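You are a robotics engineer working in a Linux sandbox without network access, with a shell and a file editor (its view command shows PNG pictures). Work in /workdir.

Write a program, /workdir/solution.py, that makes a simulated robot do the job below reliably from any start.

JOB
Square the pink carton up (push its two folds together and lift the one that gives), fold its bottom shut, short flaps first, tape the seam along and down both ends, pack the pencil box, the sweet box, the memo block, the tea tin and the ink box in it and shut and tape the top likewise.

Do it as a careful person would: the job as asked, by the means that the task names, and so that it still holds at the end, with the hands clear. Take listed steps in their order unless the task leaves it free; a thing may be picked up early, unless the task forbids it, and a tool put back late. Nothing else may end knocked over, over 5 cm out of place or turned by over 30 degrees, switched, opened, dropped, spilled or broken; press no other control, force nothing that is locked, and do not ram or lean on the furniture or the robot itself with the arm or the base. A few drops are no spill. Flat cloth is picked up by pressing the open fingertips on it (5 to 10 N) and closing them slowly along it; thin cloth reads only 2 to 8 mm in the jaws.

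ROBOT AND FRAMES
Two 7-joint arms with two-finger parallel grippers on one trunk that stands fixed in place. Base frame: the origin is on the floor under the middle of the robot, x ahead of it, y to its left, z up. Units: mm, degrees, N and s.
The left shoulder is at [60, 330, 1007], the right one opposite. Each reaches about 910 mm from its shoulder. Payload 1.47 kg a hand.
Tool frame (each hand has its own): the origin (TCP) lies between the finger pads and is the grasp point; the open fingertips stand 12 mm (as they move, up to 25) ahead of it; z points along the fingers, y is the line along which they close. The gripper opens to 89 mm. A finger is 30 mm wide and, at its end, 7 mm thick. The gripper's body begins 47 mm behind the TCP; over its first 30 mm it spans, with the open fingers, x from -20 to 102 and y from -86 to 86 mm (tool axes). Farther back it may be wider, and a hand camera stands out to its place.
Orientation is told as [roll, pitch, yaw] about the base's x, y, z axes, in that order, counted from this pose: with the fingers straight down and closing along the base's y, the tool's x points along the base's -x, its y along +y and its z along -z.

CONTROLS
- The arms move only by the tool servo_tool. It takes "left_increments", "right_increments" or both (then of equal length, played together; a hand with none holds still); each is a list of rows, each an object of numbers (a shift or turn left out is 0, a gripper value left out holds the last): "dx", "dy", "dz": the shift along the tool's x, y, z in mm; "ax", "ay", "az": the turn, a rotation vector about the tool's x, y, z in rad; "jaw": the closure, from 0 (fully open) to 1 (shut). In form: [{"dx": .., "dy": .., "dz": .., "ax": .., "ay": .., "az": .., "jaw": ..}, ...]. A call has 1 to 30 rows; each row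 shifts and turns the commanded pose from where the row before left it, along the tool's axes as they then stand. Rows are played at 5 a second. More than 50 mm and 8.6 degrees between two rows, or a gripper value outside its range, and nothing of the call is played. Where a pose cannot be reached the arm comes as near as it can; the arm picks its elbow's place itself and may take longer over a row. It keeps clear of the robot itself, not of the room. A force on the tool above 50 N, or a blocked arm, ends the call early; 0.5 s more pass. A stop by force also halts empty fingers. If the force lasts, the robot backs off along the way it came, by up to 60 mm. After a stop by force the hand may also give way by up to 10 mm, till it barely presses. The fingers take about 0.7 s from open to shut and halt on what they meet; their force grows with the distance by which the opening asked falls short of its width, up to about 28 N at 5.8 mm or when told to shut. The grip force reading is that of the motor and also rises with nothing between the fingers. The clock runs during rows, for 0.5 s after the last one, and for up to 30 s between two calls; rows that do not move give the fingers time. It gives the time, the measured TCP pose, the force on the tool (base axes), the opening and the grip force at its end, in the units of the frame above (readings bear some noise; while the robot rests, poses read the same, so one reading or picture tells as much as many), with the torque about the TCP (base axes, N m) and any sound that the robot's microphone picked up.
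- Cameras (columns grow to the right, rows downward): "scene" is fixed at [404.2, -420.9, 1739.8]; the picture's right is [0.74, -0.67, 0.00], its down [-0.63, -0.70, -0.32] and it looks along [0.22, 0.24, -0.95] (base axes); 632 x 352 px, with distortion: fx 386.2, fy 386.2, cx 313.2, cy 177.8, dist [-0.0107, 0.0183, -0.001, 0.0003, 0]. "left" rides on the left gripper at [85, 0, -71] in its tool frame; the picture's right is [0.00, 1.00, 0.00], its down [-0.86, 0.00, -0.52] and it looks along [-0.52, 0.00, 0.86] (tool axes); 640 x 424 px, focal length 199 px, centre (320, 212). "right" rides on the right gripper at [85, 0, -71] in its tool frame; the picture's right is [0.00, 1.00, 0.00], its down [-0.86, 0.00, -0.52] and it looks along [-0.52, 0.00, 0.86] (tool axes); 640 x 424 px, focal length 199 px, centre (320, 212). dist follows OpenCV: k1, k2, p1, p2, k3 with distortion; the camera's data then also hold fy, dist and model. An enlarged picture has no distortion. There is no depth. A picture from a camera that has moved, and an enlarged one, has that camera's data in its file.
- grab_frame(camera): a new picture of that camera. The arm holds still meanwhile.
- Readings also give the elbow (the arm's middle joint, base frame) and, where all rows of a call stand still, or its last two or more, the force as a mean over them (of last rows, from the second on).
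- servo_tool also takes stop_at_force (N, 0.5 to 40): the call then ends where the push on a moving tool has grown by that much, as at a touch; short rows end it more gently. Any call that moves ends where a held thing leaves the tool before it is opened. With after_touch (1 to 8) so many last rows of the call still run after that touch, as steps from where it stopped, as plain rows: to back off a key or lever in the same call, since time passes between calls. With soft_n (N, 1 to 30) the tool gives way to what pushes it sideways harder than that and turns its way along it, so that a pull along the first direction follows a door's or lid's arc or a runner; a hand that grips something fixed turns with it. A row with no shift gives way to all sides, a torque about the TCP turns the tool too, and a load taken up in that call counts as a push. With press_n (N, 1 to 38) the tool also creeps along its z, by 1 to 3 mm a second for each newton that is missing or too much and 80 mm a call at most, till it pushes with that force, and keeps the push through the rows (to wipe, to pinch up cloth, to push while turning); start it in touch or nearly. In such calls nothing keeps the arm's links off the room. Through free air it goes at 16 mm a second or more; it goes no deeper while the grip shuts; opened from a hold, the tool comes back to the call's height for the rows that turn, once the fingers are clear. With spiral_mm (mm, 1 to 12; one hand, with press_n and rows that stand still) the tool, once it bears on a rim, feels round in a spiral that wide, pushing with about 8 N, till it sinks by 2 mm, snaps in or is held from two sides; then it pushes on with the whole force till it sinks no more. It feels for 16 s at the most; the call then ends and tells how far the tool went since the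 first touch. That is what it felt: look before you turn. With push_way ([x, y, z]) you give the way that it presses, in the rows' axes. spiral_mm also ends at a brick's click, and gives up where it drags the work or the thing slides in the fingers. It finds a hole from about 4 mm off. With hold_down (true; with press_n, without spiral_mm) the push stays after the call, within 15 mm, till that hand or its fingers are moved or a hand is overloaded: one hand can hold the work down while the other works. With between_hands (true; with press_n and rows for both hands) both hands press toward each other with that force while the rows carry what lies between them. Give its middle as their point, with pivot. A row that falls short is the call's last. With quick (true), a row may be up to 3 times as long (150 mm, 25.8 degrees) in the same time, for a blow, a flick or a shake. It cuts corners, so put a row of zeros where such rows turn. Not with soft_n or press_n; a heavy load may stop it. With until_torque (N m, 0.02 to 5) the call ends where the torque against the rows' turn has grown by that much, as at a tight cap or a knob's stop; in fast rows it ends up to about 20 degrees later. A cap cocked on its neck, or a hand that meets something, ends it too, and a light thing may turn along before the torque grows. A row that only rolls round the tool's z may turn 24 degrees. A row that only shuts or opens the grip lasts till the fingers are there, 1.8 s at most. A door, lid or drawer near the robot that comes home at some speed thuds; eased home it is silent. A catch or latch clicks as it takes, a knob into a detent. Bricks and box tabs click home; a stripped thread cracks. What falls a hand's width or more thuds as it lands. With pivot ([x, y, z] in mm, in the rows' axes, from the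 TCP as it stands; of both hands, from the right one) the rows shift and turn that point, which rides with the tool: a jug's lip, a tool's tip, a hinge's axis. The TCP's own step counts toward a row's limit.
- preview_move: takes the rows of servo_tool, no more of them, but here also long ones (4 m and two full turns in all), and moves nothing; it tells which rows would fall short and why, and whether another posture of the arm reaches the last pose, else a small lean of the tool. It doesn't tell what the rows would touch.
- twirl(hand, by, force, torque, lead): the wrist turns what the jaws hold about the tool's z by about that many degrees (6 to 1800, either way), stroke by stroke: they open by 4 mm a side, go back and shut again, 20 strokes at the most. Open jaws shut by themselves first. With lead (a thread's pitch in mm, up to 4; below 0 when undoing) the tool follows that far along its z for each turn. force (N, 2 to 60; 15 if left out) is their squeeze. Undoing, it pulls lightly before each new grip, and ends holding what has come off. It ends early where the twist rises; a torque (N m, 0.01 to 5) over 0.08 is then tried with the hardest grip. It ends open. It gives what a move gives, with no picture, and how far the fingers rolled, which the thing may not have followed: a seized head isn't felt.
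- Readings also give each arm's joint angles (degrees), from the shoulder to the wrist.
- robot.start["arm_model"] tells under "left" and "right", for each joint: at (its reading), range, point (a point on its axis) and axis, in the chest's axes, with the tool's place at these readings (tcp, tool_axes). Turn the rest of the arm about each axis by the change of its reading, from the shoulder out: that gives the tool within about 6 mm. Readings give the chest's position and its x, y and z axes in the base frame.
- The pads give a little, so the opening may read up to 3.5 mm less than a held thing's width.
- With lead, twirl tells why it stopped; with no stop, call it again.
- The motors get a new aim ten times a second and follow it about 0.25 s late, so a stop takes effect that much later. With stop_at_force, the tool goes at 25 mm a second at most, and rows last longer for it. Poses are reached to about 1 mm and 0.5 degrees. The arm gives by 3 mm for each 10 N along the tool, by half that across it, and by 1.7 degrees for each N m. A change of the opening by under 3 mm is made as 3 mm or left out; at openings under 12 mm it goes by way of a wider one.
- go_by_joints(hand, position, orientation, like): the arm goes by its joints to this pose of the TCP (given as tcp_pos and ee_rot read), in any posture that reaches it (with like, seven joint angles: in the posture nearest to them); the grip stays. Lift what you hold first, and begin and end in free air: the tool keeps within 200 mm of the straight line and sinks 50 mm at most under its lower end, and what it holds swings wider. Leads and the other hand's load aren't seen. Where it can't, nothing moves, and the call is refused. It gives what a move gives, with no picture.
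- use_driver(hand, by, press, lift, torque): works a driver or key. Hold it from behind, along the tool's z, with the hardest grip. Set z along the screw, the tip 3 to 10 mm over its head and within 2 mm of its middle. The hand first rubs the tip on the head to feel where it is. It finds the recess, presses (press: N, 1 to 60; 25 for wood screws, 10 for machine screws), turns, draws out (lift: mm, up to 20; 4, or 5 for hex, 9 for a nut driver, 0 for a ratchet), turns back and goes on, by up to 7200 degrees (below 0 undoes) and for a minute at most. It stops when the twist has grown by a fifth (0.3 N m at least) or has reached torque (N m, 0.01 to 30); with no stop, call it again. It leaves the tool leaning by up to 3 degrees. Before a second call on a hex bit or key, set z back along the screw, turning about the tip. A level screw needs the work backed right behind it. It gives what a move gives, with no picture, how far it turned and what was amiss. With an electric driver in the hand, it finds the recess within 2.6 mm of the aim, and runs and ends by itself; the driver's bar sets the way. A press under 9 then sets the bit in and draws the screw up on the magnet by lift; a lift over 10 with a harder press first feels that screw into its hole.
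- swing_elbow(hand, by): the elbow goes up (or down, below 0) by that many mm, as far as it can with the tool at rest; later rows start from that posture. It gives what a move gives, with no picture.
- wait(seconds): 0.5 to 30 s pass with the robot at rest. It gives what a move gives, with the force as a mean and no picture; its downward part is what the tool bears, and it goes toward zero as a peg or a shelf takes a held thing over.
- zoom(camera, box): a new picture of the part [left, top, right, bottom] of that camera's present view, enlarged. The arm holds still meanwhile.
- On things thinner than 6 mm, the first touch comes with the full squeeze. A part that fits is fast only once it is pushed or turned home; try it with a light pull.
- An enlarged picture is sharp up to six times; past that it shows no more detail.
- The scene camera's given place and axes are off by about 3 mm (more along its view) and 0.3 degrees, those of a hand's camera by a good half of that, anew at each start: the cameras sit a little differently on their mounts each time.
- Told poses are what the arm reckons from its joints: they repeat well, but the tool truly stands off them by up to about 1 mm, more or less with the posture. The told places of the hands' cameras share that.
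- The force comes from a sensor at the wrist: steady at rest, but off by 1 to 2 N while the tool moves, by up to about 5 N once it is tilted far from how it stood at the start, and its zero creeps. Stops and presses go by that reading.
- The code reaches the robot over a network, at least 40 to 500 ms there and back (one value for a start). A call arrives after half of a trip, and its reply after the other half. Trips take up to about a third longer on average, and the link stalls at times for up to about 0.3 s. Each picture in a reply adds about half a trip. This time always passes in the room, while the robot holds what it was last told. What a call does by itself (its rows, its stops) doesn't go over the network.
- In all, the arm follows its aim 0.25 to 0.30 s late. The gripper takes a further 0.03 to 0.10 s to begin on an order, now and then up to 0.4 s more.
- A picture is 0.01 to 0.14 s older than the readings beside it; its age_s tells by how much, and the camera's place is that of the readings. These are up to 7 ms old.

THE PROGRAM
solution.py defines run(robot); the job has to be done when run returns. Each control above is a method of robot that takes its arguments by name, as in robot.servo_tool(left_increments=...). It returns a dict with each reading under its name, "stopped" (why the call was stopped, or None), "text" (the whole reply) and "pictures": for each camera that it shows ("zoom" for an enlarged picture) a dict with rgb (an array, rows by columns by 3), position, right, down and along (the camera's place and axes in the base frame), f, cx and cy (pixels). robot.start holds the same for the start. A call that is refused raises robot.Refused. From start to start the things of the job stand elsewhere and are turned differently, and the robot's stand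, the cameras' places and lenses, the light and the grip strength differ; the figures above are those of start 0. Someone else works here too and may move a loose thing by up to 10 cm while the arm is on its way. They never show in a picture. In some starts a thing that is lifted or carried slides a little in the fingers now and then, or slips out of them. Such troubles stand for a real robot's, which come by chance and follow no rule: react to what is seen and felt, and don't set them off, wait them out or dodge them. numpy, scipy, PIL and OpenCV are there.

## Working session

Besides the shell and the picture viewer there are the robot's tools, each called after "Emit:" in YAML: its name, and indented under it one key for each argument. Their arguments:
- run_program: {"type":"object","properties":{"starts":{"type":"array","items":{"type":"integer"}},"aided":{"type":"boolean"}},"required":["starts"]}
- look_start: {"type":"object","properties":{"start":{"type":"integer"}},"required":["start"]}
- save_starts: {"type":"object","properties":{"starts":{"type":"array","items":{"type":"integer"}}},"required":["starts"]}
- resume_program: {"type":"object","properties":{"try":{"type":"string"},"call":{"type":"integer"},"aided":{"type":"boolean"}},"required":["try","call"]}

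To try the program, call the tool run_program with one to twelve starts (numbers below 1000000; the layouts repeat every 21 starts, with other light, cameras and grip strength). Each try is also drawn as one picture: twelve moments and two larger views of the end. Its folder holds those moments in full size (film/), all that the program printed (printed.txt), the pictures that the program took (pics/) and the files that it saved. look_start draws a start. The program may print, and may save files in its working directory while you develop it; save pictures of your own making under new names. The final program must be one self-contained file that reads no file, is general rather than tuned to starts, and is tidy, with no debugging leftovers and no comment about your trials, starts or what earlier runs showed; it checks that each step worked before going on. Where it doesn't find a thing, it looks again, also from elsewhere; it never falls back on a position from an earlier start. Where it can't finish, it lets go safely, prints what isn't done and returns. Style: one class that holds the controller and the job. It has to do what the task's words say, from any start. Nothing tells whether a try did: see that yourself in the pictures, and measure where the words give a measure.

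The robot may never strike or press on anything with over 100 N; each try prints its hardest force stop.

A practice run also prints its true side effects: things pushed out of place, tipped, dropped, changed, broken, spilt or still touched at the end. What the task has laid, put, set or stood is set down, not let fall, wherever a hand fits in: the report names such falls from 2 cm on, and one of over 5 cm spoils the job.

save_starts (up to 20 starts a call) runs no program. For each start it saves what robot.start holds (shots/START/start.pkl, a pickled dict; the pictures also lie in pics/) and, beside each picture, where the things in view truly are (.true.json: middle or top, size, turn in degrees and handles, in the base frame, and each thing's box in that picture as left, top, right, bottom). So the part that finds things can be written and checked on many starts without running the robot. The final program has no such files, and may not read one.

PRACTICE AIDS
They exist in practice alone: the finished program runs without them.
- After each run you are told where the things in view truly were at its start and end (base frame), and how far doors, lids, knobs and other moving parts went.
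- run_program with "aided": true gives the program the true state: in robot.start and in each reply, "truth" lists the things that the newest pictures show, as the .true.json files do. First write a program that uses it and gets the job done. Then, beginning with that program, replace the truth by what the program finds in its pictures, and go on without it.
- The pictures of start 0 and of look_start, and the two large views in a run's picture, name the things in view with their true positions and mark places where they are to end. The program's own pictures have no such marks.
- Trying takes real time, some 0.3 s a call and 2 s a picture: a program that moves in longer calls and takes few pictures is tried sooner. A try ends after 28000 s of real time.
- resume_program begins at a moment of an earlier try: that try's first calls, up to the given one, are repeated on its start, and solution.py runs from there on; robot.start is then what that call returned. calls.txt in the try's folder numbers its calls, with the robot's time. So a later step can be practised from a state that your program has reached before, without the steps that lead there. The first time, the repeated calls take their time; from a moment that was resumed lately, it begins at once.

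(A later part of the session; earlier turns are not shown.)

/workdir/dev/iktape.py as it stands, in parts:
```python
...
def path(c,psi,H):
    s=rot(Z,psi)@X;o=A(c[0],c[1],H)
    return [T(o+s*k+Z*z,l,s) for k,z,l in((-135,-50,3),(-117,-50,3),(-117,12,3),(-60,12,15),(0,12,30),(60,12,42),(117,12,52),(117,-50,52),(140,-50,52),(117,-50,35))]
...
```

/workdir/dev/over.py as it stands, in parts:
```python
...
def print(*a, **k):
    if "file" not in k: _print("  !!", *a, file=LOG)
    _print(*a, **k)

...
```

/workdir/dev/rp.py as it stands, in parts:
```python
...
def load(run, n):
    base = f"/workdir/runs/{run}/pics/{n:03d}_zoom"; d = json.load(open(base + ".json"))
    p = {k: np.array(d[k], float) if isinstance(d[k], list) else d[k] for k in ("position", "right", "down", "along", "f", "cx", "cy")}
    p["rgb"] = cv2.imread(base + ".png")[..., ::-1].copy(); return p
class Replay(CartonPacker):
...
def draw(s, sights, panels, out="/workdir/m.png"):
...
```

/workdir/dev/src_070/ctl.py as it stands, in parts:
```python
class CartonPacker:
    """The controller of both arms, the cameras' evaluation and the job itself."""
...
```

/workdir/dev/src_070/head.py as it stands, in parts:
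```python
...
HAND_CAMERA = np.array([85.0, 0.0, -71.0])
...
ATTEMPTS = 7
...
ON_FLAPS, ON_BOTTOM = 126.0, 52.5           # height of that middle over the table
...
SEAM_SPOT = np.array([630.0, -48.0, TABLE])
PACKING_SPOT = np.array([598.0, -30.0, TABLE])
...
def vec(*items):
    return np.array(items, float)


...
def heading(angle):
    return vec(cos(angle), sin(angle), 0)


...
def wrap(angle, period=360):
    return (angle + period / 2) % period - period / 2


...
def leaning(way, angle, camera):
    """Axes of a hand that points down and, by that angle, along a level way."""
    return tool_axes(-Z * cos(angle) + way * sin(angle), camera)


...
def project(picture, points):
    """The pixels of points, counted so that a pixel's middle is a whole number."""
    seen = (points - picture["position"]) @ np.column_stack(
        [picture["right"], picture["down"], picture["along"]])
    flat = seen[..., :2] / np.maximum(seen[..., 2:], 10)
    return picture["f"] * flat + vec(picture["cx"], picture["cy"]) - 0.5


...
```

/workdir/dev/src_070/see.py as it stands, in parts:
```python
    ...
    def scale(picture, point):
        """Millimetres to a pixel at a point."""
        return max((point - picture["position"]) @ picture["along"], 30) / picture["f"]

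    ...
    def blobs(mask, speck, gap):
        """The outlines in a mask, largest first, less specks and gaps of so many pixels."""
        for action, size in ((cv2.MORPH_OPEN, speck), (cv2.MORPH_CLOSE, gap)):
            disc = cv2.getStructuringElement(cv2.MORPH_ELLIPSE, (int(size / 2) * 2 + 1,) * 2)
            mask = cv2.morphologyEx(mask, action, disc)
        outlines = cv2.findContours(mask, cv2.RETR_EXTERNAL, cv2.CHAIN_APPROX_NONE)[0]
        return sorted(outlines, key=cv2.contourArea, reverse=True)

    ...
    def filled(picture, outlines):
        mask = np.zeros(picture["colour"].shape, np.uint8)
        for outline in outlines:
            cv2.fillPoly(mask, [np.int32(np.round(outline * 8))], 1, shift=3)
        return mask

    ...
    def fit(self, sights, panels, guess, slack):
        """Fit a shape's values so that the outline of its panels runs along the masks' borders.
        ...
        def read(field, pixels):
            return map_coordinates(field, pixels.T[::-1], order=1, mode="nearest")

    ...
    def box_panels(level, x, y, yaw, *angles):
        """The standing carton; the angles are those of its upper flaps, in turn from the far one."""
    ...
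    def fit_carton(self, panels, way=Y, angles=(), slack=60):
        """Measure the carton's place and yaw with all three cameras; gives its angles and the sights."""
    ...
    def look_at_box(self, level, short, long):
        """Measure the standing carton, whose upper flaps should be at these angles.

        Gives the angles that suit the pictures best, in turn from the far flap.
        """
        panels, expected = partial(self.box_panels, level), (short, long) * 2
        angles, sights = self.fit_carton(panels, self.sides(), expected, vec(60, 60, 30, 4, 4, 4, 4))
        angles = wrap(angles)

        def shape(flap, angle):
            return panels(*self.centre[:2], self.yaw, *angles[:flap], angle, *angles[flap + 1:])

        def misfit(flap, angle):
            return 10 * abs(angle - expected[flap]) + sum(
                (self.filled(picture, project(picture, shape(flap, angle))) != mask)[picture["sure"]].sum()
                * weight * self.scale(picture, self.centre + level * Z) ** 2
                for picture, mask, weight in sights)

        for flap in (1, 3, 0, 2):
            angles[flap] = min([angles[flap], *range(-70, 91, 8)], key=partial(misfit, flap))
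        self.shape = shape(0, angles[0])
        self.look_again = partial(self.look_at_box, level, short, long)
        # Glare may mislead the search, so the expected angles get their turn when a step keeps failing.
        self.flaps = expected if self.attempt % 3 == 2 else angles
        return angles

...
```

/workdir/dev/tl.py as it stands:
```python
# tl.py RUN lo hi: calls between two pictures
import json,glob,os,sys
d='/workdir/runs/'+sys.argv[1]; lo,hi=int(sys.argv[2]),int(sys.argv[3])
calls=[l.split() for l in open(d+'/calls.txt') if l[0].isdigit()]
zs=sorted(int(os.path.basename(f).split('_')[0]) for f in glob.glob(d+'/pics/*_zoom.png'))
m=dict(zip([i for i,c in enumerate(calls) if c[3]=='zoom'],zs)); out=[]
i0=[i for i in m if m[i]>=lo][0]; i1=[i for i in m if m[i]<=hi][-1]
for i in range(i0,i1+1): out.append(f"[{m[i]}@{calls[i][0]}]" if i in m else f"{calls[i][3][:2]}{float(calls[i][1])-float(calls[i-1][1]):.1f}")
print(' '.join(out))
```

View /workdir/m1.png

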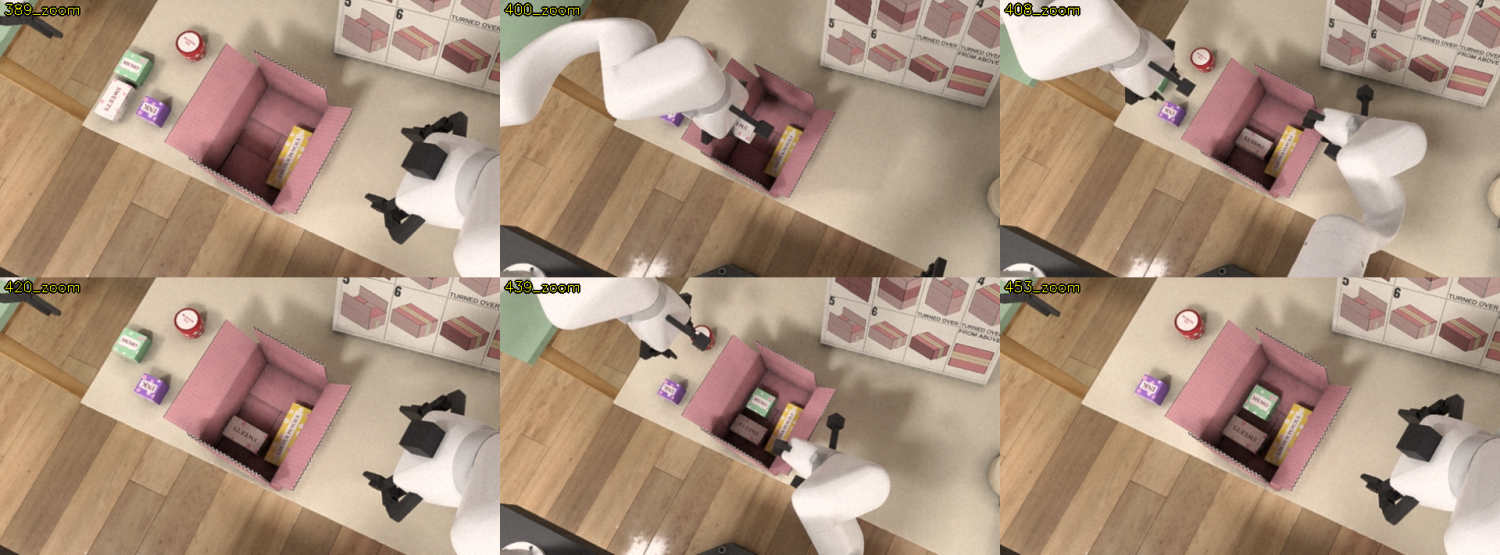

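View /workdir/m.png

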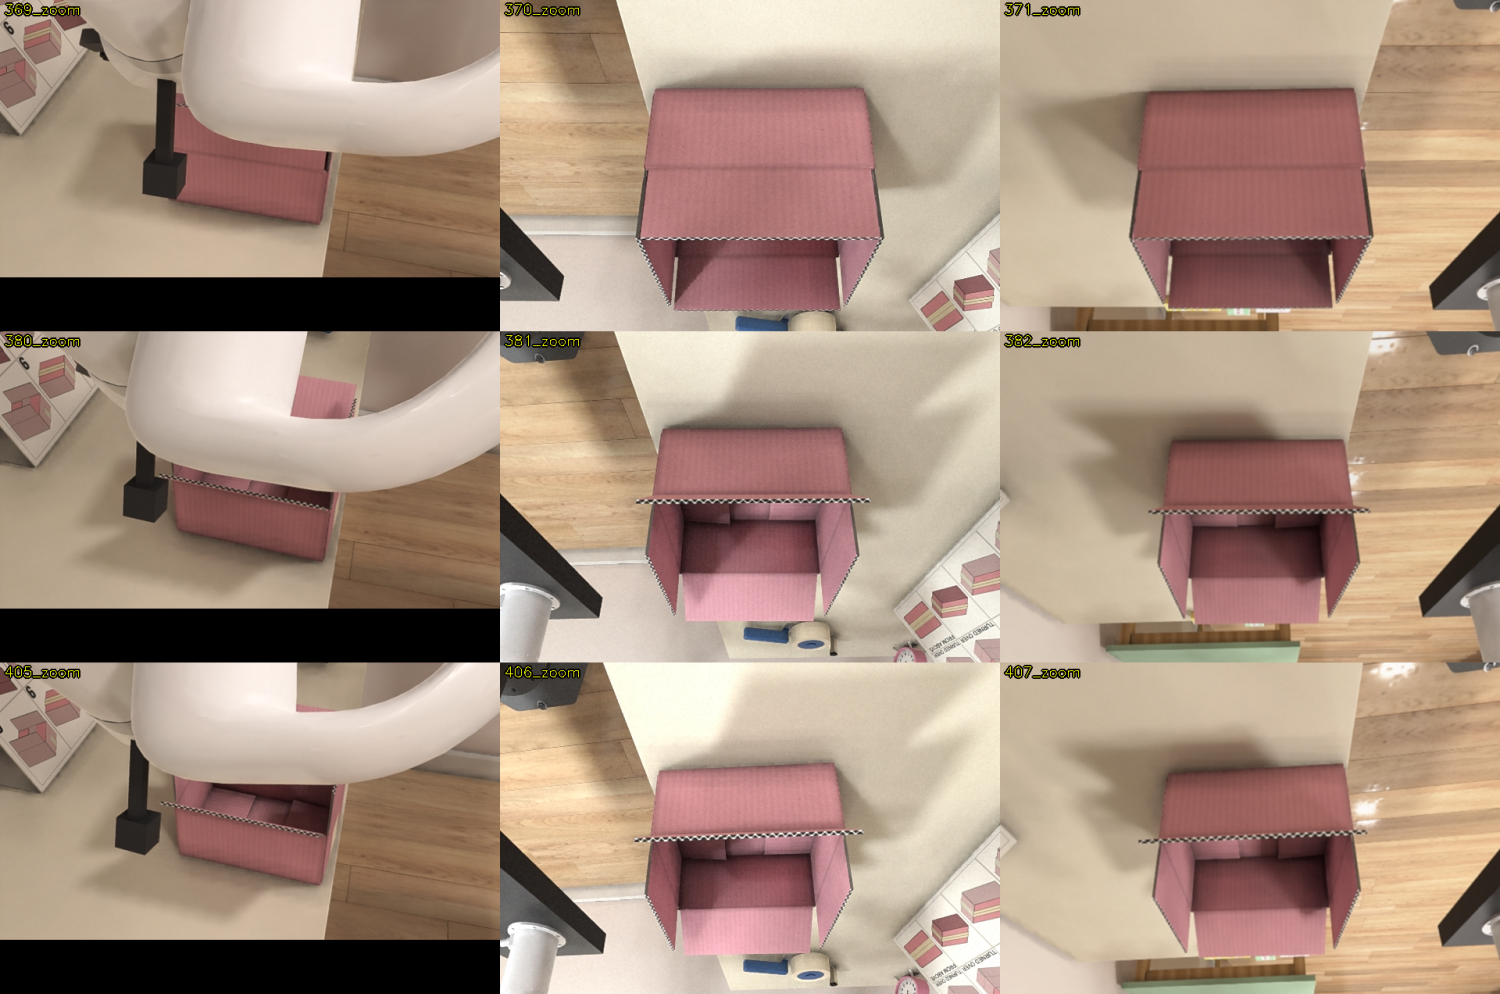

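```bash
cd /workdir && cat dev/vc.py; sed -n 90,200p src/see.py
```

```text
# vc.py [every] [pattern]: refit the standing carton in saved pictures
exec(open('/workdir/dev/off.py').read())
from multiprocessing import Pool
def one(f):
    k=int(os.path.basename(f)[1:4]); fs=[(glob.glob(f'{os.path.dirname(f)}/v{k+i:03d}_look_at_box*.png') or [None])[0] for i in range(3)]
    if None in fs: return None
    o=Off(); D=[o.load_view(g) for g in fs]; x=D[0]; T=D[2]['truth']; a=x['args']
    if 'pink carton' not in T: return None
    o.pics={{'s':'scene','l':'left','r':'right'}[g[-5]]:y['pic'] for g,y in zip(fs,D)}
    o.centre,o.yaw,o.table_edge=x['centre'],x['yaw'],x['edge']; Q=[]; fit=o.fit
    def spy(*b): r=fit(*b); Q.append(r[1]); return r
    o.fit=spy; tag=f[14:].split('_look')[0]
    try: ang=o.look_at_box(a['level'],a['short'],a['long'])
    except RuntimeError: return tag,max(Q),99,99,99,False
    t=T['pink carton']; front=vec(*t['centre'][:2],TABLE); yaw=o.yaw+wrap(t['yaw']-o.yaw,180); n=heading(yaw+90); c=front+HALF_WIDE*n*np.sign(n@(o.centre-front))
    end='bottom' if a['level']>100 else 'top'; tr=[T.get(f'pink carton {w} {end} flap',{}).get('now',np.nan) for w in('left','right','front','back')]
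    fe=np.nan_to_num(np.r_[np.sort(ang[::2])-np.minimum(np.sort(tr[:2]),90),np.sort(ang[1::2])-np.sort(tr[2:])])
    return tag,Q[-1],np.linalg.norm(o.centre-c),o.yaw-yaw,np.abs(fe).max(),o.still_there()
fs=[f for f in sorted(glob.glob(f'/workdir/runs/{sys.argv[2] if len(sys.argv)>2 else "04[1-9]"}*/v*look_at_box_s.png'))][::int(sys.argv[1]) if len(sys.argv)>1 else 1]
with Pool(2) as pool: R=[r for r in pool.map(one,fs) if r]
A=np.array([r[1:] for r in R],float); print(len(R),'q',np.percentile(A[:,0],[0,5,50]).round(2),'pos',np.percentile(A[:,1],[50,95,100]).round(1),'yaw',np.percentile(abs(A[:,2]),[50,95,100]).round(1),'flap',np.percentile(A[:,3],[50,95,100]).round(),'moved',(A[:,4]==0).sum())
print(*[f'{r[0]}:q{r[1]:.2f},{r[2]:.0f}mm,{r[3]:.0f},f{r[4]:.0f}'+',moved'*(not r[5]) for r in R if r[1]<.66 or r[2]>6 or abs(r[3])>4 or r[4]>20 or not r[5]][:30])
    def tint(self, picture):
        """Add each pixel's colour and brightness against the table's, and its place on it."""
        smooth = cv2.GaussianBlur(picture["rgb"].astype(np.float32), (0, 0), 1.0)
        light = np.log(smooth + 8)
        glare = smooth[..., 0] > np.percentile(smooth[..., 0], 99.7) - 6
        colour = light[..., 0] - light[..., 1] + 1j * (light[..., 2] - light[..., 1])
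        rows, columns = np.indices(colour.shape)
        floor = on_plane(picture, np.stack([columns, rows], axis=-1), TABLE)
        bare = ((np.abs(floor[..., 0] - 700) < 195) & (floor[..., 1] > -650)
                & (floor[..., 1] < min(self.table_edge - 10, 480))
                & (colour.real + colour.imag < 0.2) & (colour.imag - colour.real < 0.35)
                & (light[..., 1] > 4.4))
        bare = next(part for part in (bare & ~glare, bare, bare | True) if part.sum() > 1000)
        table = np.median(colour.real[bare]) + 1j * np.median(colour.imag[bare])
        return dict(picture, colour=colour - table, floor=floor, glare=glare,
                    light=light[..., 1] - np.median(light[..., 1][bare]))

    @staticmethod
    def scale(picture, point):
        """Millimetres to a pixel at a point."""
        return max((point - picture["position"]) @ picture["along"], 30) / picture["f"]

    @staticmethod
    def coloured(picture, name):
        colour = picture["colour"]
        red, blue = colour.real, colour.imag
        if name == "carton":
            # Sun and shade trade red for blue, so their sum tells pink best.
            mask = ((red + blue > np.where(picture["glare"], 0.11, 0.21))
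                    & (blue > 0.2 * red - 0.03) & (blue < 0.3) & (red < 0.62))
        elif name == "sweet box":
            # White is only a little bluer than the table next to it, and so are some shadows.
            bare = np.float32((np.abs(colour) < 0.12) & (blue < 0.04))
            reach = (int(0.2 * picture["f"]),) * 2
            table = cv2.blur(blue * bare, reach) / (cv2.blur(bare, reach) + 0.02)
            least = 0.056 - 0.08 * np.minimum(picture["light"], 0)
            mask = (blue - table > least) & (np.abs(colour) < 0.25) & (picture["light"] > -0.7)
        else:
            direction, tolerance, least, most = COLOURS[name]
            mask = ((np.abs(wrap(np.angle(colour, deg=True) - direction)) < tolerance)
                    & (np.abs(colour) > least) & (np.abs(colour) < most))
            # Whatever has more red than the camera can take looks greener than it is.
            mask &= (picture["rgb"][..., 0] < 248) | (name != "memo block")
        return mask.astype(np.uint8)

    @staticmethod
    def blobs(mask, speck, gap):
        """The outlines in a mask, largest first, less specks and gaps of so many pixels."""
        for action, size in ((cv2.MORPH_OPEN, speck), (cv2.MORPH_CLOSE, gap)):
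            disc = cv2.getStructuringElement(cv2.MORPH_ELLIPSE, (int(size / 2) * 2 + 1,) * 2)
            mask = cv2.morphologyEx(mask, action, disc)
        outlines = cv2.findContours(mask, cv2.RETR_EXTERNAL, cv2.CHAIN_APPROX_NONE)[0]
        return sorted(outlines, key=cv2.contourArea, reverse=True)

    @staticmethod
    def filled(picture, outlines):
        mask = np.zeros(picture["colour"].shape, np.uint8)
        for outline in outlines:
            cv2.fillPoly(mask, [np.int32(np.round(outline * 8))], 1, shift=3)
        return mask

    @staticmethod
    def distances(mask):
        """Each pixel's distance from the mask's border, below zero inside."""
        outside, inside = (cv2.distanceTransform(part, cv2.DIST_L2, 5) for part in (1 - mask, mask))
        return np.clip(np.where(mask, 0.5 - inside, outside - 0.5), -300, 300)

    def fit(self, sights, panels, guess, slack):
        """Fit a shape's values so that the outline of its panels runs along the masks' borders.

        A sight is (picture, mask, weight).  Also gives the share of the outline that agrees.
        """
        shares = np.linspace(0.06, 0.94, 8)[:, None, None, None]

        def edges(values):
            corners = panels(values)
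            return (corners + shares * (np.roll(corners, 1, axis=1) - corners)).reshape(-1, 3)

        def read(field, pixels):
            return map_coordinates(field, pixels.T[::-1], order=1, mode="nearest")

        values = guess = np.array(guess, float)
        middle = edges(values).mean(axis=0)
        fields = [self.distances(mask) * self.scale(picture, middle) for picture, mask, _ in sights]
        weights = [weight for *_, weight in sights]
        for tolerance in (15, 5, 2):
            rims = []
            for picture, mask, _ in sights:
                drawn = self.filled(picture, project(picture, panels(values)))
                # The masks show no narrow slots.
                drawn = self.blobs(drawn, 0, 9 / self.scale(picture, middle))
                drawn = self.distances(self.filled(picture, drawn))
                pixels = project(picture, edges(values))
                rims.append((read(drawn, pixels) > -1.3) & (pixels > 2).all(axis=1)
                            & (pixels < vec(*mask.shape[::-1]) - 3).all(axis=1))

            def gaps(values):
                points = edges(values)
                return [read(field, project(sight[0], points[rim]))
                        for sight, field, rim in zip(sights, fields, rims)]

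            def misses(values):
                return np.concatenate([weight * gap for weight, gap in zip(weights, gaps(values))]
                                      + [(values - guess) / slack])

            values = least_squares(misses, values, loss="cauchy", f_scale=tolerance,
                                   ftol=1e-3, max_nfev=25).x
        weight = np.repeat(weights, [rim.sum() for rim in rims])
        agree = np.abs(np.concatenate(gaps(values))) * weight < 3
        return values, np.average(agree, weights=weight) if weight.sum() > 12 else 0.0
```

```bash
cd /workdir && python3 - <<'E'
import re
s=open('src/see.py').read()
old=s[s.index("        def misfit(flap, angle):"):s.index("        for flap in (1, 3, 0, 2):")]
print(old)
E
cat dev/off.py | head -30; ls -d runs/0[56]*_start* | sed 's/_start.*//' | uniq -c | tr '\n' ' '; time python3 dev/vc.py 6 '06[5-8]'
```

```text
        def misfit(flap, angle):
            return 10 * abs(angle - expected[flap]) + sum(
                (self.filled(picture, project(picture, shape(flap, angle))) != mask)[picture["sure"]].sum()
                * weight * self.scale(picture, self.centre + level * Z) ** 2
                for picture, mask, weight in sights)


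"""Offline access to the program's vision on saved pictures."""
import pickle,glob,cv2,sys,time,json,os,numpy as np
src=''.join(open(f'/workdir/src/{n}.py').read() for n in('head','ctl','see','job'))
exec(compile(src,'sol','exec'))
class Robot:
    Refused=KeyError
    def __init__(s,n=2): s.start=pickle.load(open(f'/workdir/shots/{n}/start.pkl','rb'))
class Off(CartonPacker):
    def __init__(s,n=2): super().__init__(Robot(n)); s.queue=[]
    def load_view(s,path):
        d=pickle.load(open(path[:-4]+'.pkl','rb'));d['pic']=dict(d['cam'],rgb=cv2.imread(path[:-4]+'.png')[...,::-1]);return d
    def view(s,camera,points,margin=40): return s.tint(s.pics[camera])
    def prepare(s,*a): pass
    def move(s,**k): pass
    def watch(s,*a): pass
def undist(c):
    K=np.array([[c['f'],0,c['cx']-.5],[0,c.get('fy',c['f']),c['cy']-.5],[0,0,1]]);N=np.array([[2*c['f'],0,2*c['cx']-.5],[0,2*c['f'],2*c['cy']-.5],[0,0,1]])
    m=cv2.initUndistortRectifyMap(K,np.array(c.get('dist',[0]*5),float),None,N,(1264,704),cv2.CV_32FC1)
    return dict(c,rgb=cv2.remap(c['rgb'],*m,cv2.INTER_CUBIC),f=2*c['f'],cx=2*c['cx'],cy=2*c['cy'])
r0=lambda v:[int(round(x)) for x in v]
      1 runs/050       1 runs/051       1 runs/052       6 runs/053       1 runs/054       1 runs/055       1 runs/056       1 runs/057       9 runs/058      12 runs/059       1 runs/060       1 runs/061      12 runs/065       6 runs/066      12 runs/067       2 runs/068      12 runs/069 63 q [0.62 0.67 0.87] pos [2.4 4.2 5.6] yaw [0.9 3.5 4.9] flap [ 2.  5. 53.] moved 0
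065_start103/v068:q0.85,4mm,-4,f4 065_start91/v095:q0.67,3mm,-1,f37 067_start113/v043:q0.63,5mm,-5,f4 067_start113/v082:q0.75,2mm,-5,f3 067_start115/v072:q0.66,3mm,-2,f2 067_start64/v061:q0.80,3mm,-1,f38 067_start64/v097:q0.83,4mm,0,f53 067_start88/v129:q0.62,3mm,2,f0
real	0m14.305s
user	0m25.502s
sys	0m1.399s
```

```bash
cd /workdir && cp src/see.py /tmp/see_A.py && cat > dev/r4.py <<'E'
# flap angles measured while packing, in final-build runs (true: short 0, long about -42)
from rp import *
import glob,os
from multiprocessing import Pool
def one(d):
    run=os.path.basename(d); s=Replay(run); s.attempt=0; out=[]
    J={n:json.load(open(f'{d}/pics/{n:03d}_zoom.json')) for n in s.numbers}
    sc=np.array(J[s.numbers[0]]['position'])
    tri=[n for n in s.numbers if n+1 in J and n+2 in J and np.allclose(J[n]['position'],sc) and not np.allclose(J[n+1]['position'],sc) and not np.allclose(J[n+2]['position'],sc)]
    tri=[n for n in tri if abs(J[n+1]['along'][0])<.1 and J[n+1]['position'][1]>150 and n>340][:12]
    for n in tri:
        s.centre,s.yaw=PACKING_SPOT,0; s.queue=[n,n+1,n+2]*4; Q=[]; fit=Replay.fit
        def spy(*b): r=fit(s,*b); Q.append(r[1]); return r
        s.fit=spy
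        try: a=s.look_at_box(ON_BOTTOM,0,-48)
        except Exception as e: continue
        if abs(s.yaw)<8 and len(Q)==1: out.append((n,[int(x) for x in a.round()]))
    return run[-4:],out
with Pool(2) as p:
    for run,out in p.map(one,[f'/workdir/runs/070_start{k}' for k in (1003,1017,1018,1020)]): print(run,' '.join(f'{n}:{a[1]},{a[3]}' for n,a in out))
E
for V in A B C; do cp /tmp/see_A.py src/see.py; python3 - $V <<'E'
import sys
V=sys.argv[1]; s=open('/workdir/src/see.py').read()
if V=='B': s=s.replace("(self.filled(picture, project(picture, shape(flap, angle))) != mask)[picture","((self.filled(picture, project(picture, shape(flap, angle))) != mask) & ((mask>0)|(weight==1)))[picture")
if V=='C': s=s.replace("""** 2
                for picture, mask, weight in sights)""","""** 2
                for picture, mask, weight in sights[1:])""")
open('/workdir/src/see.py','w').write(s)
E
echo == $V; (cd dev; python3 r4.py; python3 vc.py 2 '06[5-8]' | tr ' ' '\n' | grep -E "f[1-9][0-9]|^[^0]|^[0-9.]+\]?$" | tr '\n' ' '); echo; done; cp /tmp/see_A.py src/see.py
```

```text
== A
1003 357:-9,-37 382:-6,-42 409:-46,-38 420:-6,-46 450:-6,-46 486:-6,-41 516:-8,-40
1017 435:4,2 446:-46,-45 475:-46,-46 505:-46,-46 536:-46,-46
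1018 369:-5,2 380:-40,-40 432:-6,-6 442:-6,-6 457:-6,-6 467:-6,-5 482:-6,-5 491:-6,-6 506:-6,-46 515:-6,-6 529:-46,-6
1020 348:-38,-46 361:-40,-46 392:-40,-46 424:-40,-46 460:-39,-46
187 q [0.61 0.67 0.87] pos [2.3 4.5 5.6] yaw [0.8 3.6 5.3] flap [ 2. 5. 53.] moved 0 065_start91/v095:q0.67,3mm,-1,f37 067_start64/v061:q0.80,3mm,-1,f38 067_start64/v097:q0.83,4mm,0,f53 
== B
1003 357:-46,-37 382:-38,-42 409:-46,-38 420:-46,-46 450:-46,-46 486:-46,-41 516:-38,-40
1017 435:4,2 446:-46,-45 475:-46,-46 505:-46,-46 536:-46,-46
1018 369:-5,2 380:-40,-40 432:-6,-6 442:-6,-46 457:-6,-46 467:-6,-46 482:-6,-46 491:-6,-46 506:-6,-46 515:-6,-6 529:-46,-6
1020 348:-38,-46 361:-40,-46 392:-40,-46 424:-40,-46 460:-39,-46
187 q [0.61 0.67 0.87] pos [2.3 4.5 5.6] yaw [0.8 3.6 5.3] flap [ 2. 6. 53.] moved 0 065_start91/v095:q0.67,3mm,-1,f37 067_start64/v061:q0.80,3mm,-1,f38 067_start64/v097:q0.83,4mm,0,f53 067_start88/v073:q0.88,3mm,3,f26 
== C
1003 357:-46,-37 382:-38,-42 409:-46,-38 420:-46,-46 450:-46,-46 486:-46,-41 516:-38,-40
1017 435:4,2 446:-46,-45 475:-46,-46 505:-46,-46 536:-46,-46
1018 369:-5,2 380:-40,-40 432:-6,-6 442:-6,-46 457:-6,-46 467:-6,-46 482:-6,-46 491:-6,-46 506:-6,-46 515:-6,-6 529:-46,-6
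1020 348:-6,-46 361:-40,-46 392:-40,-46 424:-40,-46 460:-39,-46
187 q [0.61 0.67 0.87] pos [2.3 4.5 5.6] yaw [0.8 3.6 5.3] flap [ 2. 7. 53.] moved 4 065_start91/v095:q0.67,3mm,-1,f45 067_start113/v072:q0.76,0mm,-5,f34,moved 067_start113/v082:q0.75,2mm,-5,f32,moved 067_start113/v094:q0.70,3mm,-4,f32,moved 067_start115/v084:q0.78,3mm,-5,f36,moved 067_start64/v061:q0.80,3mm,-1,f38 067_start64/v097:q0.83,4mm,0,f53 
```

```bash
cd /workdir/dev && cat > r5.py <<'E'
from rp import *
ims=[]
for run,n,sh,lo,c,y in (("070_start1018",432,0,-48,PACKING_SPOT,0),("070_start1018",515,0,-48,PACKING_SPOT,0),("070_start1018",369,0,-48,PACKING_SPOT,0),("070_start1017",435,0,-48,PACKING_SPOT,0),("070_start1020",348,0,-48,PACKING_SPOT,0),("070_start1019",638,90,-48,SEAM_SPOT,-15)):
    s=Replay(run); s.attempt=0; s.centre,s.yaw=c,y; s.queue=[n,n+1,n+2]*4
    panels=partial(s.box_panels,ON_BOTTOM); ang,sights=s.fit_carton(panels,Y,(sh,lo)*2,vec(60,60,30,4,4,4,4))
    print(run,n,s.centre.round()[:2],round(s.yaw),ang.round())
    for flap in (1,3):
        rows=[]
        for p,m,w in sights:
            r=[]
            for a in (-56,-44,-32,-20,-6,6):
                A=list(ang); A[flap]=a; dr=s.filled(p,project(p,panels(*s.centre[:2],s.yaw,*A)))
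                r.append((dr!=m)[p['sure']].sum()*w*s.scale(p,s.centre+52*Z)**2)
            rows.append((np.array(r)-r[1]).round().astype(int).tolist())
        print('  ',flap,*rows)
    if len(ims)<2: draw(s,sights,panels(*s.centre[:2],s.yaw,*ang)); ims.append(cv2.imread('/workdir/m.png'))
cv2.imwrite('/workdir/m.png',cv2.resize(np.vstack(ims),None,fx=.8,fy=.8,interpolation=cv2.INTER_AREA))
E
python3 r5.py
```

```text
070_start1018 432 [600. -30.] -1 [  0. -35.   1.  -6.]
   1 [27, 0, 18, 19, -4, -5] [318, 0, 284, 227, -135, -166] [918, 0, -227, -248, -254, 518]
   3 [-161, 0, 51, 3, -186, -490] [787, 0, 141, 297, -273, 356] [347, 0, 301, 220, -160, -142]
070_start1018 515 [598. -27.] -5 [ 1. -6.  0. -7.]
   1 [15, 0, -7, -26, -12, -3] [348, 0, 305, 237, -104, -152] [960, 0, -23, -123, -386, 321]
   3 [-131, 0, 50, 1, -175, -475] [760, 0, 171, 310, -293, 289] [300, 0, 313, 221, -149, -156]
070_start1018 369 [600. -29.] -3 [ 1. -5.  1. -3.]
   1 [32, 0, 25, 26, -1, -5] [362, 0, 328, 270, -86, -135] [931, 0, 111, 74, -395, 133]
   3 [-113, 0, 39, 17, -111, -317] [598, 0, 504, 493, -202, -186] [309, 0, 307, 238, -130, -148]
070_start1017 435 [600. -34.] 0 [ 1.  4.  1. -3.]
   1 [-135, 0, 143, 156, -6, -191] [273, 0, 295, 249, -158, -168] [-461, 0, 459, 473, -65, -822]
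   3 [-7, 0, 2, -5, -9, -9] [694, 0, 455, 407, -286, -241] [365, 0, 315, 281, -104, -142]
070_start1020 348 [597.  -1.] -6 [  1.  -7.   0. -10.]
   1 [269, 0, -58, 491, 1216, 1773] [675, 0, 378, 358, -81, -66] [926, 0, -272, -173, -412, 364]
   3 [192, 0, 508, 1191, 2005, 2189] [778, 0, 284, 263, 102, 946] [131, 0, 188, 81, -162, -154]
070_start1019 638 [639. -37.] -18 [90. -8. 90. -9.]
   1 [387, 0, -554, -1214, -2126, -1579] [1028, 0, 52, -888, -2454, -1001] [1173, 0, -18, -107, -566, 709]
   3 [363, 0, -544, -1203, -1701, -1126] [1081, 0, 21, -149, -372, 1070] [157, 0, 85, -750, -1950, -878]
```

View /workdir/m.png

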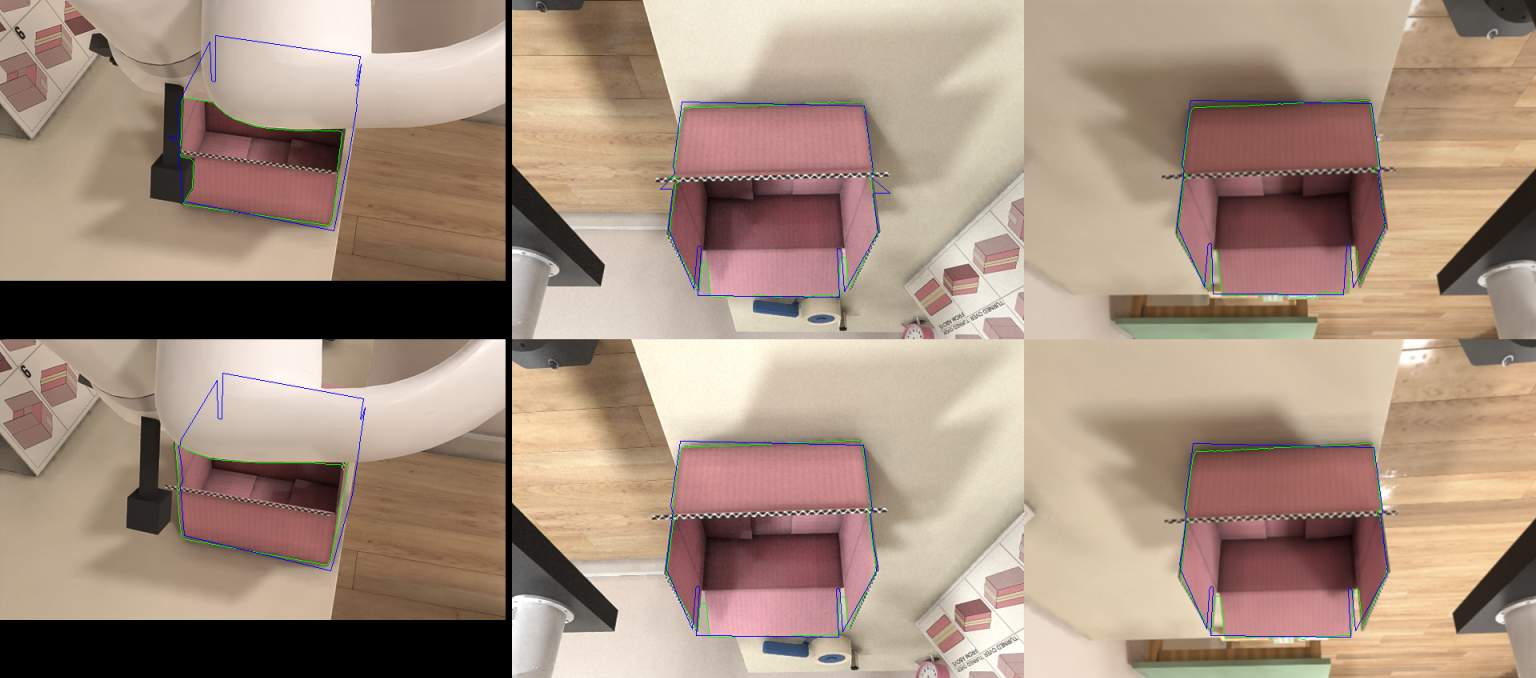

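```bash
cd /workdir && for V in A25 D15 D22; do cp /tmp/see_A.py src/see.py; python3 - $V <<'E'
import sys
V=sys.argv[1]; s=open('/workdir/src/see.py').read()
s=s.replace("return 10 * abs(angle - expected[flap])",f"return {V[1:]} * abs(angle - expected[flap])")
if V[0]=='D': s=s.replace("""        angles = wrap(angles)
""","""        angles = wrap(angles)
        picture, mask, _ = sights[0]
        walls = self.filled(picture, project(picture, panels(*self.centre[:2], self.yaw)))
        if mask[walls > 0].mean() < 0.85: sights = sights[1:]
""")
open('/workdir/src/see.py','w').write(s)
E
echo == $V; (cd dev; python3 r4.py; python3 vc.py 2 '06[5-8]' | tr ' ' '\n' | grep -E "f[1-9][0-9]|^[^0]|^[0-9.]+\]?$" | tr '\n' ' '); echo; done; cp /tmp/see_A.py src/see.py; ls runs/067_start64/v061* runs/067_start64/v097* runs/065_start91/v095*
```

```text
== A25
1003 357:-46,-46 382:-46,-42 409:-46,-46 420:-46,-46 450:-46,-46 486:-46,-41 516:-46,-40
1017 435:-54,-46 446:-46,-45 475:-46,-46 505:-46,-46 536:-46,-46
1018 369:-46,-46 380:-46,-46 432:-46,-46 442:-46,-46 457:-46,-46 467:-46,-46 482:-46,-46 491:-46,-46 506:-46,-46 515:-46,-46 529:-46,-46
1020 348:-38,-46 361:-40,-46 392:-40,-46 424:-40,-46 460:-39,-46
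187 q [0.61 0.67 0.87] pos [2.3 4.5 5.6] yaw [0.8 3.6 5.3] flap [ 2. 5. 53.] moved 0 067_start64/v061:q0.80,3mm,-1,f38 067_start64/v097:q0.83,4mm,0,f53 
== D15
1003 357:-46,-38 382:-46,-42 409:-46,-38 420:-46,-46 450:-46,-46 486:-46,-41 516:-46,-40
1017 435:4,-46 446:-46,-45 475:-46,-46 505:-46,-46 536:-46,-46
1018 369:-46,-46 380:-40,-40 432:-46,-46 442:-46,-46 457:-46,-46 467:-46,-46 482:-46,-46 491:-46,-46 506:-46,-46 515:-46,-46 529:-46,-46
1020 348:-38,-46 361:-40,-46 392:-40,-46 424:-40,-46 460:-39,-46
187 q [0.61 0.67 0.87] pos [2.3 4.5 5.6] yaw [0.8 3.6 5.3] flap [ 2. 6. 53.] moved 0 065_start91/v095:q0.67,3mm,-1,f37 067_start64/v061:q0.80,3mm,-1,f38 067_start64/v097:q0.83,4mm,0,f53 
== D22
1003 357:-46,-46 382:-46,-42 409:-46,-46 420:-46,-46 450:-46,-46 486:-46,-41 516:-46,-40
1017 435:-54,-46 446:-46,-45 475:-46,-46 505:-46,-46 536:-46,-46
1018 369:-46,-46 380:-40,-46 432:-46,-46 442:-46,-46 457:-46,-46 467:-46,-46 482:-46,-46 491:-46,-46 506:-46,-46 515:-46,-46 529:-46,-46
1020 348:-38,-46 361:-40,-46 392:-40,-46 424:-40,-46 460:-39,-46
187 q [0.61 0.67 0.87] pos [2.3 4.5 5.6] yaw [0.8 3.6 5.3] flap [ 2. 5. 53.] moved 0 065_start91/v095:q0.67,3mm,-1,f37 067_start64/v061:q0.80,3mm,-1,f38 067_start64/v097:q0.83,4mm,0,f53 
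runs/065_start91/v095_look_at_box_s.pkl
runs/065_start91/v095_look_at_box_s.png
runs/067_start64/v061_look_at_box_s.pkl
runs/067_start64/v061_look_at_box_s.png
runs/067_start64/v097_look_at_box_s.pkl
runs/067_start64/v097_look_at_box_s.png
```

```bash
cd /workdir/dev && cat > r6.py <<'E'
from rp import *
s=CartonPacker.__new__(CartonPacker)
def cam(out,far,high,lean):
    ax=leaning(-out,lean,out); p=PACKING_SPOT+far*out+high*Z
    return dict(position=p+ax@HAND_CAMERA,right=ax@Y,down=ax@vec(-.86,0,-.52),along=ax@vec(-.52,0,.86),f=400,cx=640,cy=424,colour=np.zeros((848,1280)))
def sil(p,*a):
    m=s.filled(p,project(p,s.box_panels(ON_BOTTOM,*PACKING_SPOT[:2],0,*a))); px=s.scale(p,PACKING_SPOT+50*Z)
    return s.filled(p,s.blobs(m,3/px,7/px)),px
for aside,far,high,lean in ((0,250,370,38),(20,250,370,38),(30,250,370,38),(0,250,300,45),(0,250,270,50),(0,250,440,33),(0,180,400,28),(20,250,300,45)):
    P=[cam(k*heading(90+aside),far,high,lean) for k in(1,-1)]
    f=lambda a,b:int(sum((sil(p,*a)[0]!=sil(p,*b)[0]).sum()*sil(p,*a)[1]**2 for p in P))
    print(aside,far,high,[f((0,-43,0,-43),(0,a,0,-43)) for a in(-55,-32,-20,-6,6)],'short',[f((90,-43,90,-43),(a,-43,90,-43)) for a in(80,70,60)])
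E
python3 r6.py; cd ..; grep -n "def rest_pose" -A10 src/ctl.py; grep -n "watch(" src/*.py
```

```text
0 250 370 [1697, 1389, 1821, 1163, 1715] short [0, 0, 0]
20 250 370 [1822, 1274, 1622, 1190, 1918] short [0, 0, 0]
30 250 370 [2114, 1239, 1701, 1621, 2472] short [0, 0, 0]
0 250 300 [2163, 1988, 2843, 2843, 2170] short [0, 0, 0]
0 250 270 [2622, 2171, 3325, 3728, 3350] short [0, 0, 0]
0 250 440 [1765, 811, 788, 1893, 3431] short [0, 0, 0]
0 180 400 [2945, 1134, 1748, 2824, 4275] short [0, 0, 0]
20 250 300 [1819, 1893, 2741, 2664, 2009] short [0, 0, 0]
199:    def rest_pose(self, hand, axes=None):
200-        if axes is None:
201-            axes = tool_axes(-Z, SIDE[hand] * Y)
202-        return vec(400, 420 * SIDE[hand], TABLE + 350), axes
203-
204-    def prepare(self, hand, path, plain=False):
205-        """Make sure that the arm can follow a path, changing its posture aside if need be."""
206-        joints = vec(*self.state[hand + "_joint angles"])
207-        direct = self.ease(hand, joints, [self.aim[hand]] + path)
208-        if direct > 50:
209-            return
src/see.py:438:    def watch(self, way=Y):
src/see.py:455:            self.watch(turned(Z, aside) @ way)
src/see.py:486:                self.watch()
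```

```bash
cd /workdir
for d in runs/069_start* runs/070_start*; do [ -s $d/printed.txt ] && echo "${d##*start}: $(sed 's/Attempt //; s/ failed:/:/; s/ to / /' $d/printed.txt | tr '\n' '|' | cut -c1-420)"; done; grep -n "ATTEMPTS\|self.attempt" src/*.py | cut -c1-170; sed -n 1,60p dev/over.py; cat dev/s2.py
```

```text
1000: 1 move the goods aside: a held thing slipped out|2 move the goods aside: the fingers met something|
1003: 1 open the carton: the carton is not seen as it should be|1 square the carton up: the carton is not seen as it should be|2 square the carton up: the carton is not seen as it should be|3 square the carton up: the carton is not seen as it should be|4 square the carton up: the carton is not seen as it should be|5 square the carton up: the carton is not seen as it should be|6 square the carton up: the carton is not seen 
1004: 1 move the goods aside: a held thing slipped out|
1005: 1 move the goods aside: a held thing slipped out|
1007: 1 pack the sweet box: the fingers met something|
1009: 1 move the goods aside: a held thing slipped out|2 move the goods aside: a held thing slipped out|1 tape the bottom: a held thing slipped out|
1003: 1 bend the long top flaps out: a long flap stands up|2 bend the long top flaps out: a long flap stands up|
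1012: 1 move the goods aside: the sweet box was missed|
1013: 1 tape the bottom: a held thing slipped out|1 tape the top: a held thing slipped out|
1016: 1 pack the tea tin: something is in the way|2 pack the tea tin: something is in the way|
1017: 1 move the goods aside: the tea tin was missed|2 move the goods aside: the sweet box lies otherwise than thought|3 move the goods aside: a held thing slipped out|4 move the goods aside: a held thing slipped out|5 move the goods aside: a held thing slipped out|
1018: 1 move the goods aside: the tea tin was missed|1 bend the long top flaps out: a long flap stands up|2 bend the long top flaps out: a long flap stands up|3 bend the long top flaps out: a long flap stands up|4 bend the long top flaps out: a long flap stands up|5 bend the long top flaps out: a long flap stands up|6 bend the long top flaps out: a long flap stands up|1 push the sweet box aside: the flap was missed|2 push 
1019: 1 tape the bottom: a held thing slipped out|1 pack the ink box: the ink box was missed|2 pack the ink box: the ink box is not seen|1 fold the top's long flaps: the hand met something on its way|2 fold the top's long flaps: the hand met something on its way|3 fold the top's long flaps: the flap was missed|4 fold the top's long flaps: the hand met something on its way|5 fold the top's long flaps: the hand met something
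1021: 1 tape the bottom: a held thing slipped out|
src/ctl.py:12:        self.attempt, self.troubles = 0, (RuntimeError, ValueError, robot.Refused)
src/head.py:24:ATTEMPTS = 7
src/job.py:79:        self.require(self.sight_good(name) or self.attempt > 2, f"the {name} is not seen")
src/job.py:176:        for spot in spots if self.attempt % 3 < 2 or self.is_flat() else []:
src/job.py:206:        self.require(self.attempt > 3 or self.still_there(), "the carton is not where it was seen")
src/job.py:272:            self.push_folds((7.5, 9.5, 6.0)[self.attempt % 3])
src/job.py:713:        if self.attempt and self.is_taped(level):
src/job.py:746:        if self.attempt:
src/job.py:762:        if early > room and self.attempt > 1:
src/job.py:846:            self.stand_at(free[self.attempt // 2 % len(free)], sag=45)
src/job.py:849:        elif self.gun_home and self.attempt < ATTEMPTS - 2:
src/job.py:855:        for attempt in range(ATTEMPTS):
src/job.py:856:            self.attempt = attempt
src/see.py:531:        self.flaps = expected if self.attempt % 3 == 2 else angles


# ======================================================== development overlay
import inspect, pickle, sys, time, traceback
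LOG = open("log.txt", "w", buffering=1)
JOINTS = open("joints.txt", "w", buffering=1)
def log(*a): print(*a, file=LOG)
def r0(v): return [int(round(x)) for x in v]
SKIP = {"move", "play", "call", "jaws", "wait", "jump", "grab", "snap", "<lambda>", "<dictcomp>", "<listcomp>"}

class Spy:
    def __init__(s, robot):
        s.r, s.n, s.start, s.Refused, s.truth, s.quiet = robot, CFG.get("call", 0), dict(robot.start), robot.Refused, {}, False
        s.start.setdefault("arm_model", MODEL)
        s.note(robot.start)
        if "call" in CFG: s.start["pictures"] = {c: s.grab_frame(camera=c)["pictures"][c] for c in ("scene", "left", "right")}
    def note(s, out):
        for t in out.get("truth") or []: s.truth[t["name"]] = t
    def __getattr__(s, name):
        f = getattr(s.r, name)
        def call(**kw):
            fr = inspect.currentframe().f_back
            while fr.f_code.co_name in SKIP: fr = fr.f_back
            where = f"{fr.f_code.co_name}:{fr.f_lineno}"
            try: out = f(**kw)
            except s.Refused as e:
                log("REFUSED", where, name, str(e)[:300]); s.n += 1; raise
            s.n += 1; s.note(out)
            if name in ("servo_tool", "wait", "go_by_joints"):
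                txt = out["text"]; extra = ""
                for line in txt.split("\n"):
                    if re.search("heard|out of reach|short|near|itself", line): extra += " | " + line.strip().replace("hand out of reach, approached as far as the arm can", "OOR")[:110]
                print(s.n, where, r0(out["left_joint angles"]), r0(out["right_joint angles"]), r0(out["left_tcp_pos"]), r0(out["right_tcp_pos"]), file=JOINTS)
                hands = "".join(k[0].upper() for k in kw if k.endswith("increments")) or kw.get("hand", "w")[0]
                log(f"{s.n} t{out['t']:.0f} {where} {hands} L{r0(out['left_wrist_force'])} R{r0(out['right_wrist_force'])} w{out['left_grip_width']:.0f}/{out['right_grip_width']:.0f}"
                    + (" STOP " + re.sub("stopped in |the force on the tool changed by as much.*", "", out["stopped"])[:70] if out["stopped"] else "") + extra)
            return out
        return call

class Dev(CartonPacker):
    def __init__(s, robot):
        super().__init__(Spy(robot)); s.k = 0; s.truth = s.robot.truth
    def snap(s, name, cams=("scene", "left", "right"), at=None, half=230):
        s.k += 1; pics = {}
        for cam in cams:
            out = s.robot.grab_frame(camera=cam); pics[cam] = out["pictures"][cam]
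        if at is not None:
            p = pics.get("scene") or s.scenecam
            d = at - np.array(p["position"]); z = d @ np.array(p["along"])
            u, v, h = p["cx"] + p["f"] * (d @ np.array(p["right"])) / z, p["cy"] + p["f"] * (d @ np.array(p["down"])) / z, p["f"] * half / z
            box = [int(max(0, u - h * 1.3)), int(max(0, v - h)), int(min(631, u + h * 1.3)), int(min(351, v + h))]
            pics["zoom"] = s.robot.zoom(camera="scene", box=box)["pictures"]["zoom"]
        if "scene" in pics: s.scenecam = pics["scene"]
        tag = f"{s.k:02d}{name}"
        for cam, p in pics.items():
            if cam != "scene" or at is None: cv2.imwrite(f"{tag}_{cam[0]}.png", p["rgb"][..., ::-1])
        meta = {c: {k: v for k, v in p.items() if k != "rgb"} for c, p in pics.items()}
        pickle.dump(dict(cams=meta, truth=dict(s.truth), centre=s.centre, yaw=s.yaw, goods=dict(s.goods),
                         poses={h: s.pose(h) for h in SIDE}), open(tag + ".pkl", "wb"))
        log("  >", tag, s.brief())


def resumed(centre, yaw, edge, packed=0, flaps=(1, -44, 1, -46)):
    def setup(d):
        d.centre, d.yaw, d.table_edge, d.angle = vec(*centre, TABLE), yaw, edge, 90
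        d.packed = list(GOODS)[:packed]
        d.goods = {name: (d.parking_spot(name), 0.0) for name in GOODS}
        d.look_at_box(ON_BOTTOM, 0, -SPLAY)
    return setup
```

```bash
cd /workdir && for d in runs/067_start{64,88,91,94,113,115}; do grep -E "fold_(short|long)_flaps:[0-9]+ w" $d/log.txt | sed -E 's/^[0-9]+ t[0-9]+ fold_(.)[a-z_]+:[0-9]+ w /\1 /; s/ w[0-9/]+//' | tr '\n' ' '; echo; done; grep -h "push_aside" runs/067_start*/log.txt | grep -c STOP;  grep -h "push_aside" runs/067_start*/log.txt runs/065_start*/log.txt | grep STOP | cut -c1-100 | head -8; sed -n 60,140p dev/over.py | grep -n "def work" -A32; grep -n "> .*1[78]\|stage" runs/067_start64/log.txt | head -3; cat dev/l.sh
```

```text
s L[-1, -3, 2] R[0, 2, 3] l L[2, 4, 8] R[-2, -4, 8] s L[1, -2, 4] R[0, 2, 4] l L[0, 3, 8] R[-3, -2, 9] 
s L[0, -2, 3] R[0, 1, 2] l L[0, 4, 7] R[0, -4, 8] s L[0, -1, 3] R[0, 2, 4] l L[0, 4, 7] R[-3, -4, 10] 
s L[-1, 0, 2] R[1, 2, 3] l L[1, 4, 5] R[-1, -3, 12] s L[0, -1, 3] R[0, 3, 8] l L[0, 5, 6] R[0, -2, 8] 
s L[0, -2, 3] R[1, 2, 2] l L[0, 4, 6] R[-2, -3, 7] s L[1, -2, 2] R[1, 2, 4] l L[1, 3, 6] R[-2, -3, 10] 
s L[0, -2, 3] R[1, 2, 2] l L[1, 4, 6] R[-3, -4, 10] s L[0, -1, 3] R[1, 2, 5] l L[0, 4, 7] R[0, -3, 6] 
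s L[0, -3, 2] R[0, 2, 3] l L[0, 4, 7] R[-2, -4, 10] s L[0, -2, 2] R[0, 1, 4] l L[-1, 0, 7] R[-2, -3, 10] 
4
354 t809 push_aside:1875 L L[0, -1, 2] R[0, 0, 4] w0/4 STOP row 22 (left hand): 
385 t782 push_aside:1875 L L[1, 0, 0] R[0, 0, 1] w0/4 STOP row 22 (left hand): 
452 t1022 push_aside:1875 L L[0, 0, -1] R[-1, -2, -1] w0/4 STOP row 22 (left hand): 
430 t953 push_aside:1875 L L[1, 1, 1] R[2, 1, 2] w0/3 STOP row 22 (left hand): 
555 t1050 push_aside:1813 L L[1, 0, 0] R[-1, 0, 0] w0/4 STOP row 22 (left hand): 
365 t818 push_aside:1813 L L[1, 0, 0] R[0, 0, -1] w0/4 STOP row 22 (left hand): 
383 t879 push_aside:1813 L L[-1, 0, -1] R[-1, -1, 2] w0/3 STOP row 22 (left hand): 
400 t845 push_aside:1813 L L[1, 0, 0] R[2, 0, 1] w0/4 STOP row 22 (left hand): 
81:  > v015_find_flat_s [633, -37] -91 e[-82, 185]12.9
83:  > v018_look_at_tube_r [631, -33] -91 tube 4 e[-1, -1]-0.1 2.4 q0.96
143:  > v038_look_at_box_r [630, -49] -18 [90, 2, 90, 1] e[3, 0]-2.5 B[l100 r86 f1 b0] T[l-0 r0 f1 b1]  q0.81
#!/bin/bash
# l.sh [run|last] [from-pattern]: compact log
d=$( [ -z "$1" -o "$1" = last ] && ls -d /workdir/runs/* | tail -1 || ls -d /workdir/runs/$1* | head -1 )
sed -n "/${2:-.}/,/${3:-@@@}/p" $d/log.txt | sed 's/ L\[-\?[01], -\?[01], -\?[01]\]//; s/ R\[-\?[01], -\?[01], -\?[01]\]//; s/, /,/g; s/the held thing left the tool.*/held/' | grep -vE '^[0-9]+ t[0-9]+ [a-z_]+:[0-9]+ [LRlrw]+ w[0-9]+/[0-9]+$' | grep -v '^ *[~^]*$' | { [ -n "$P" ] && cat || grep -vE '^     k|press_roller:'; } | cut -c1-${W:-150}
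```

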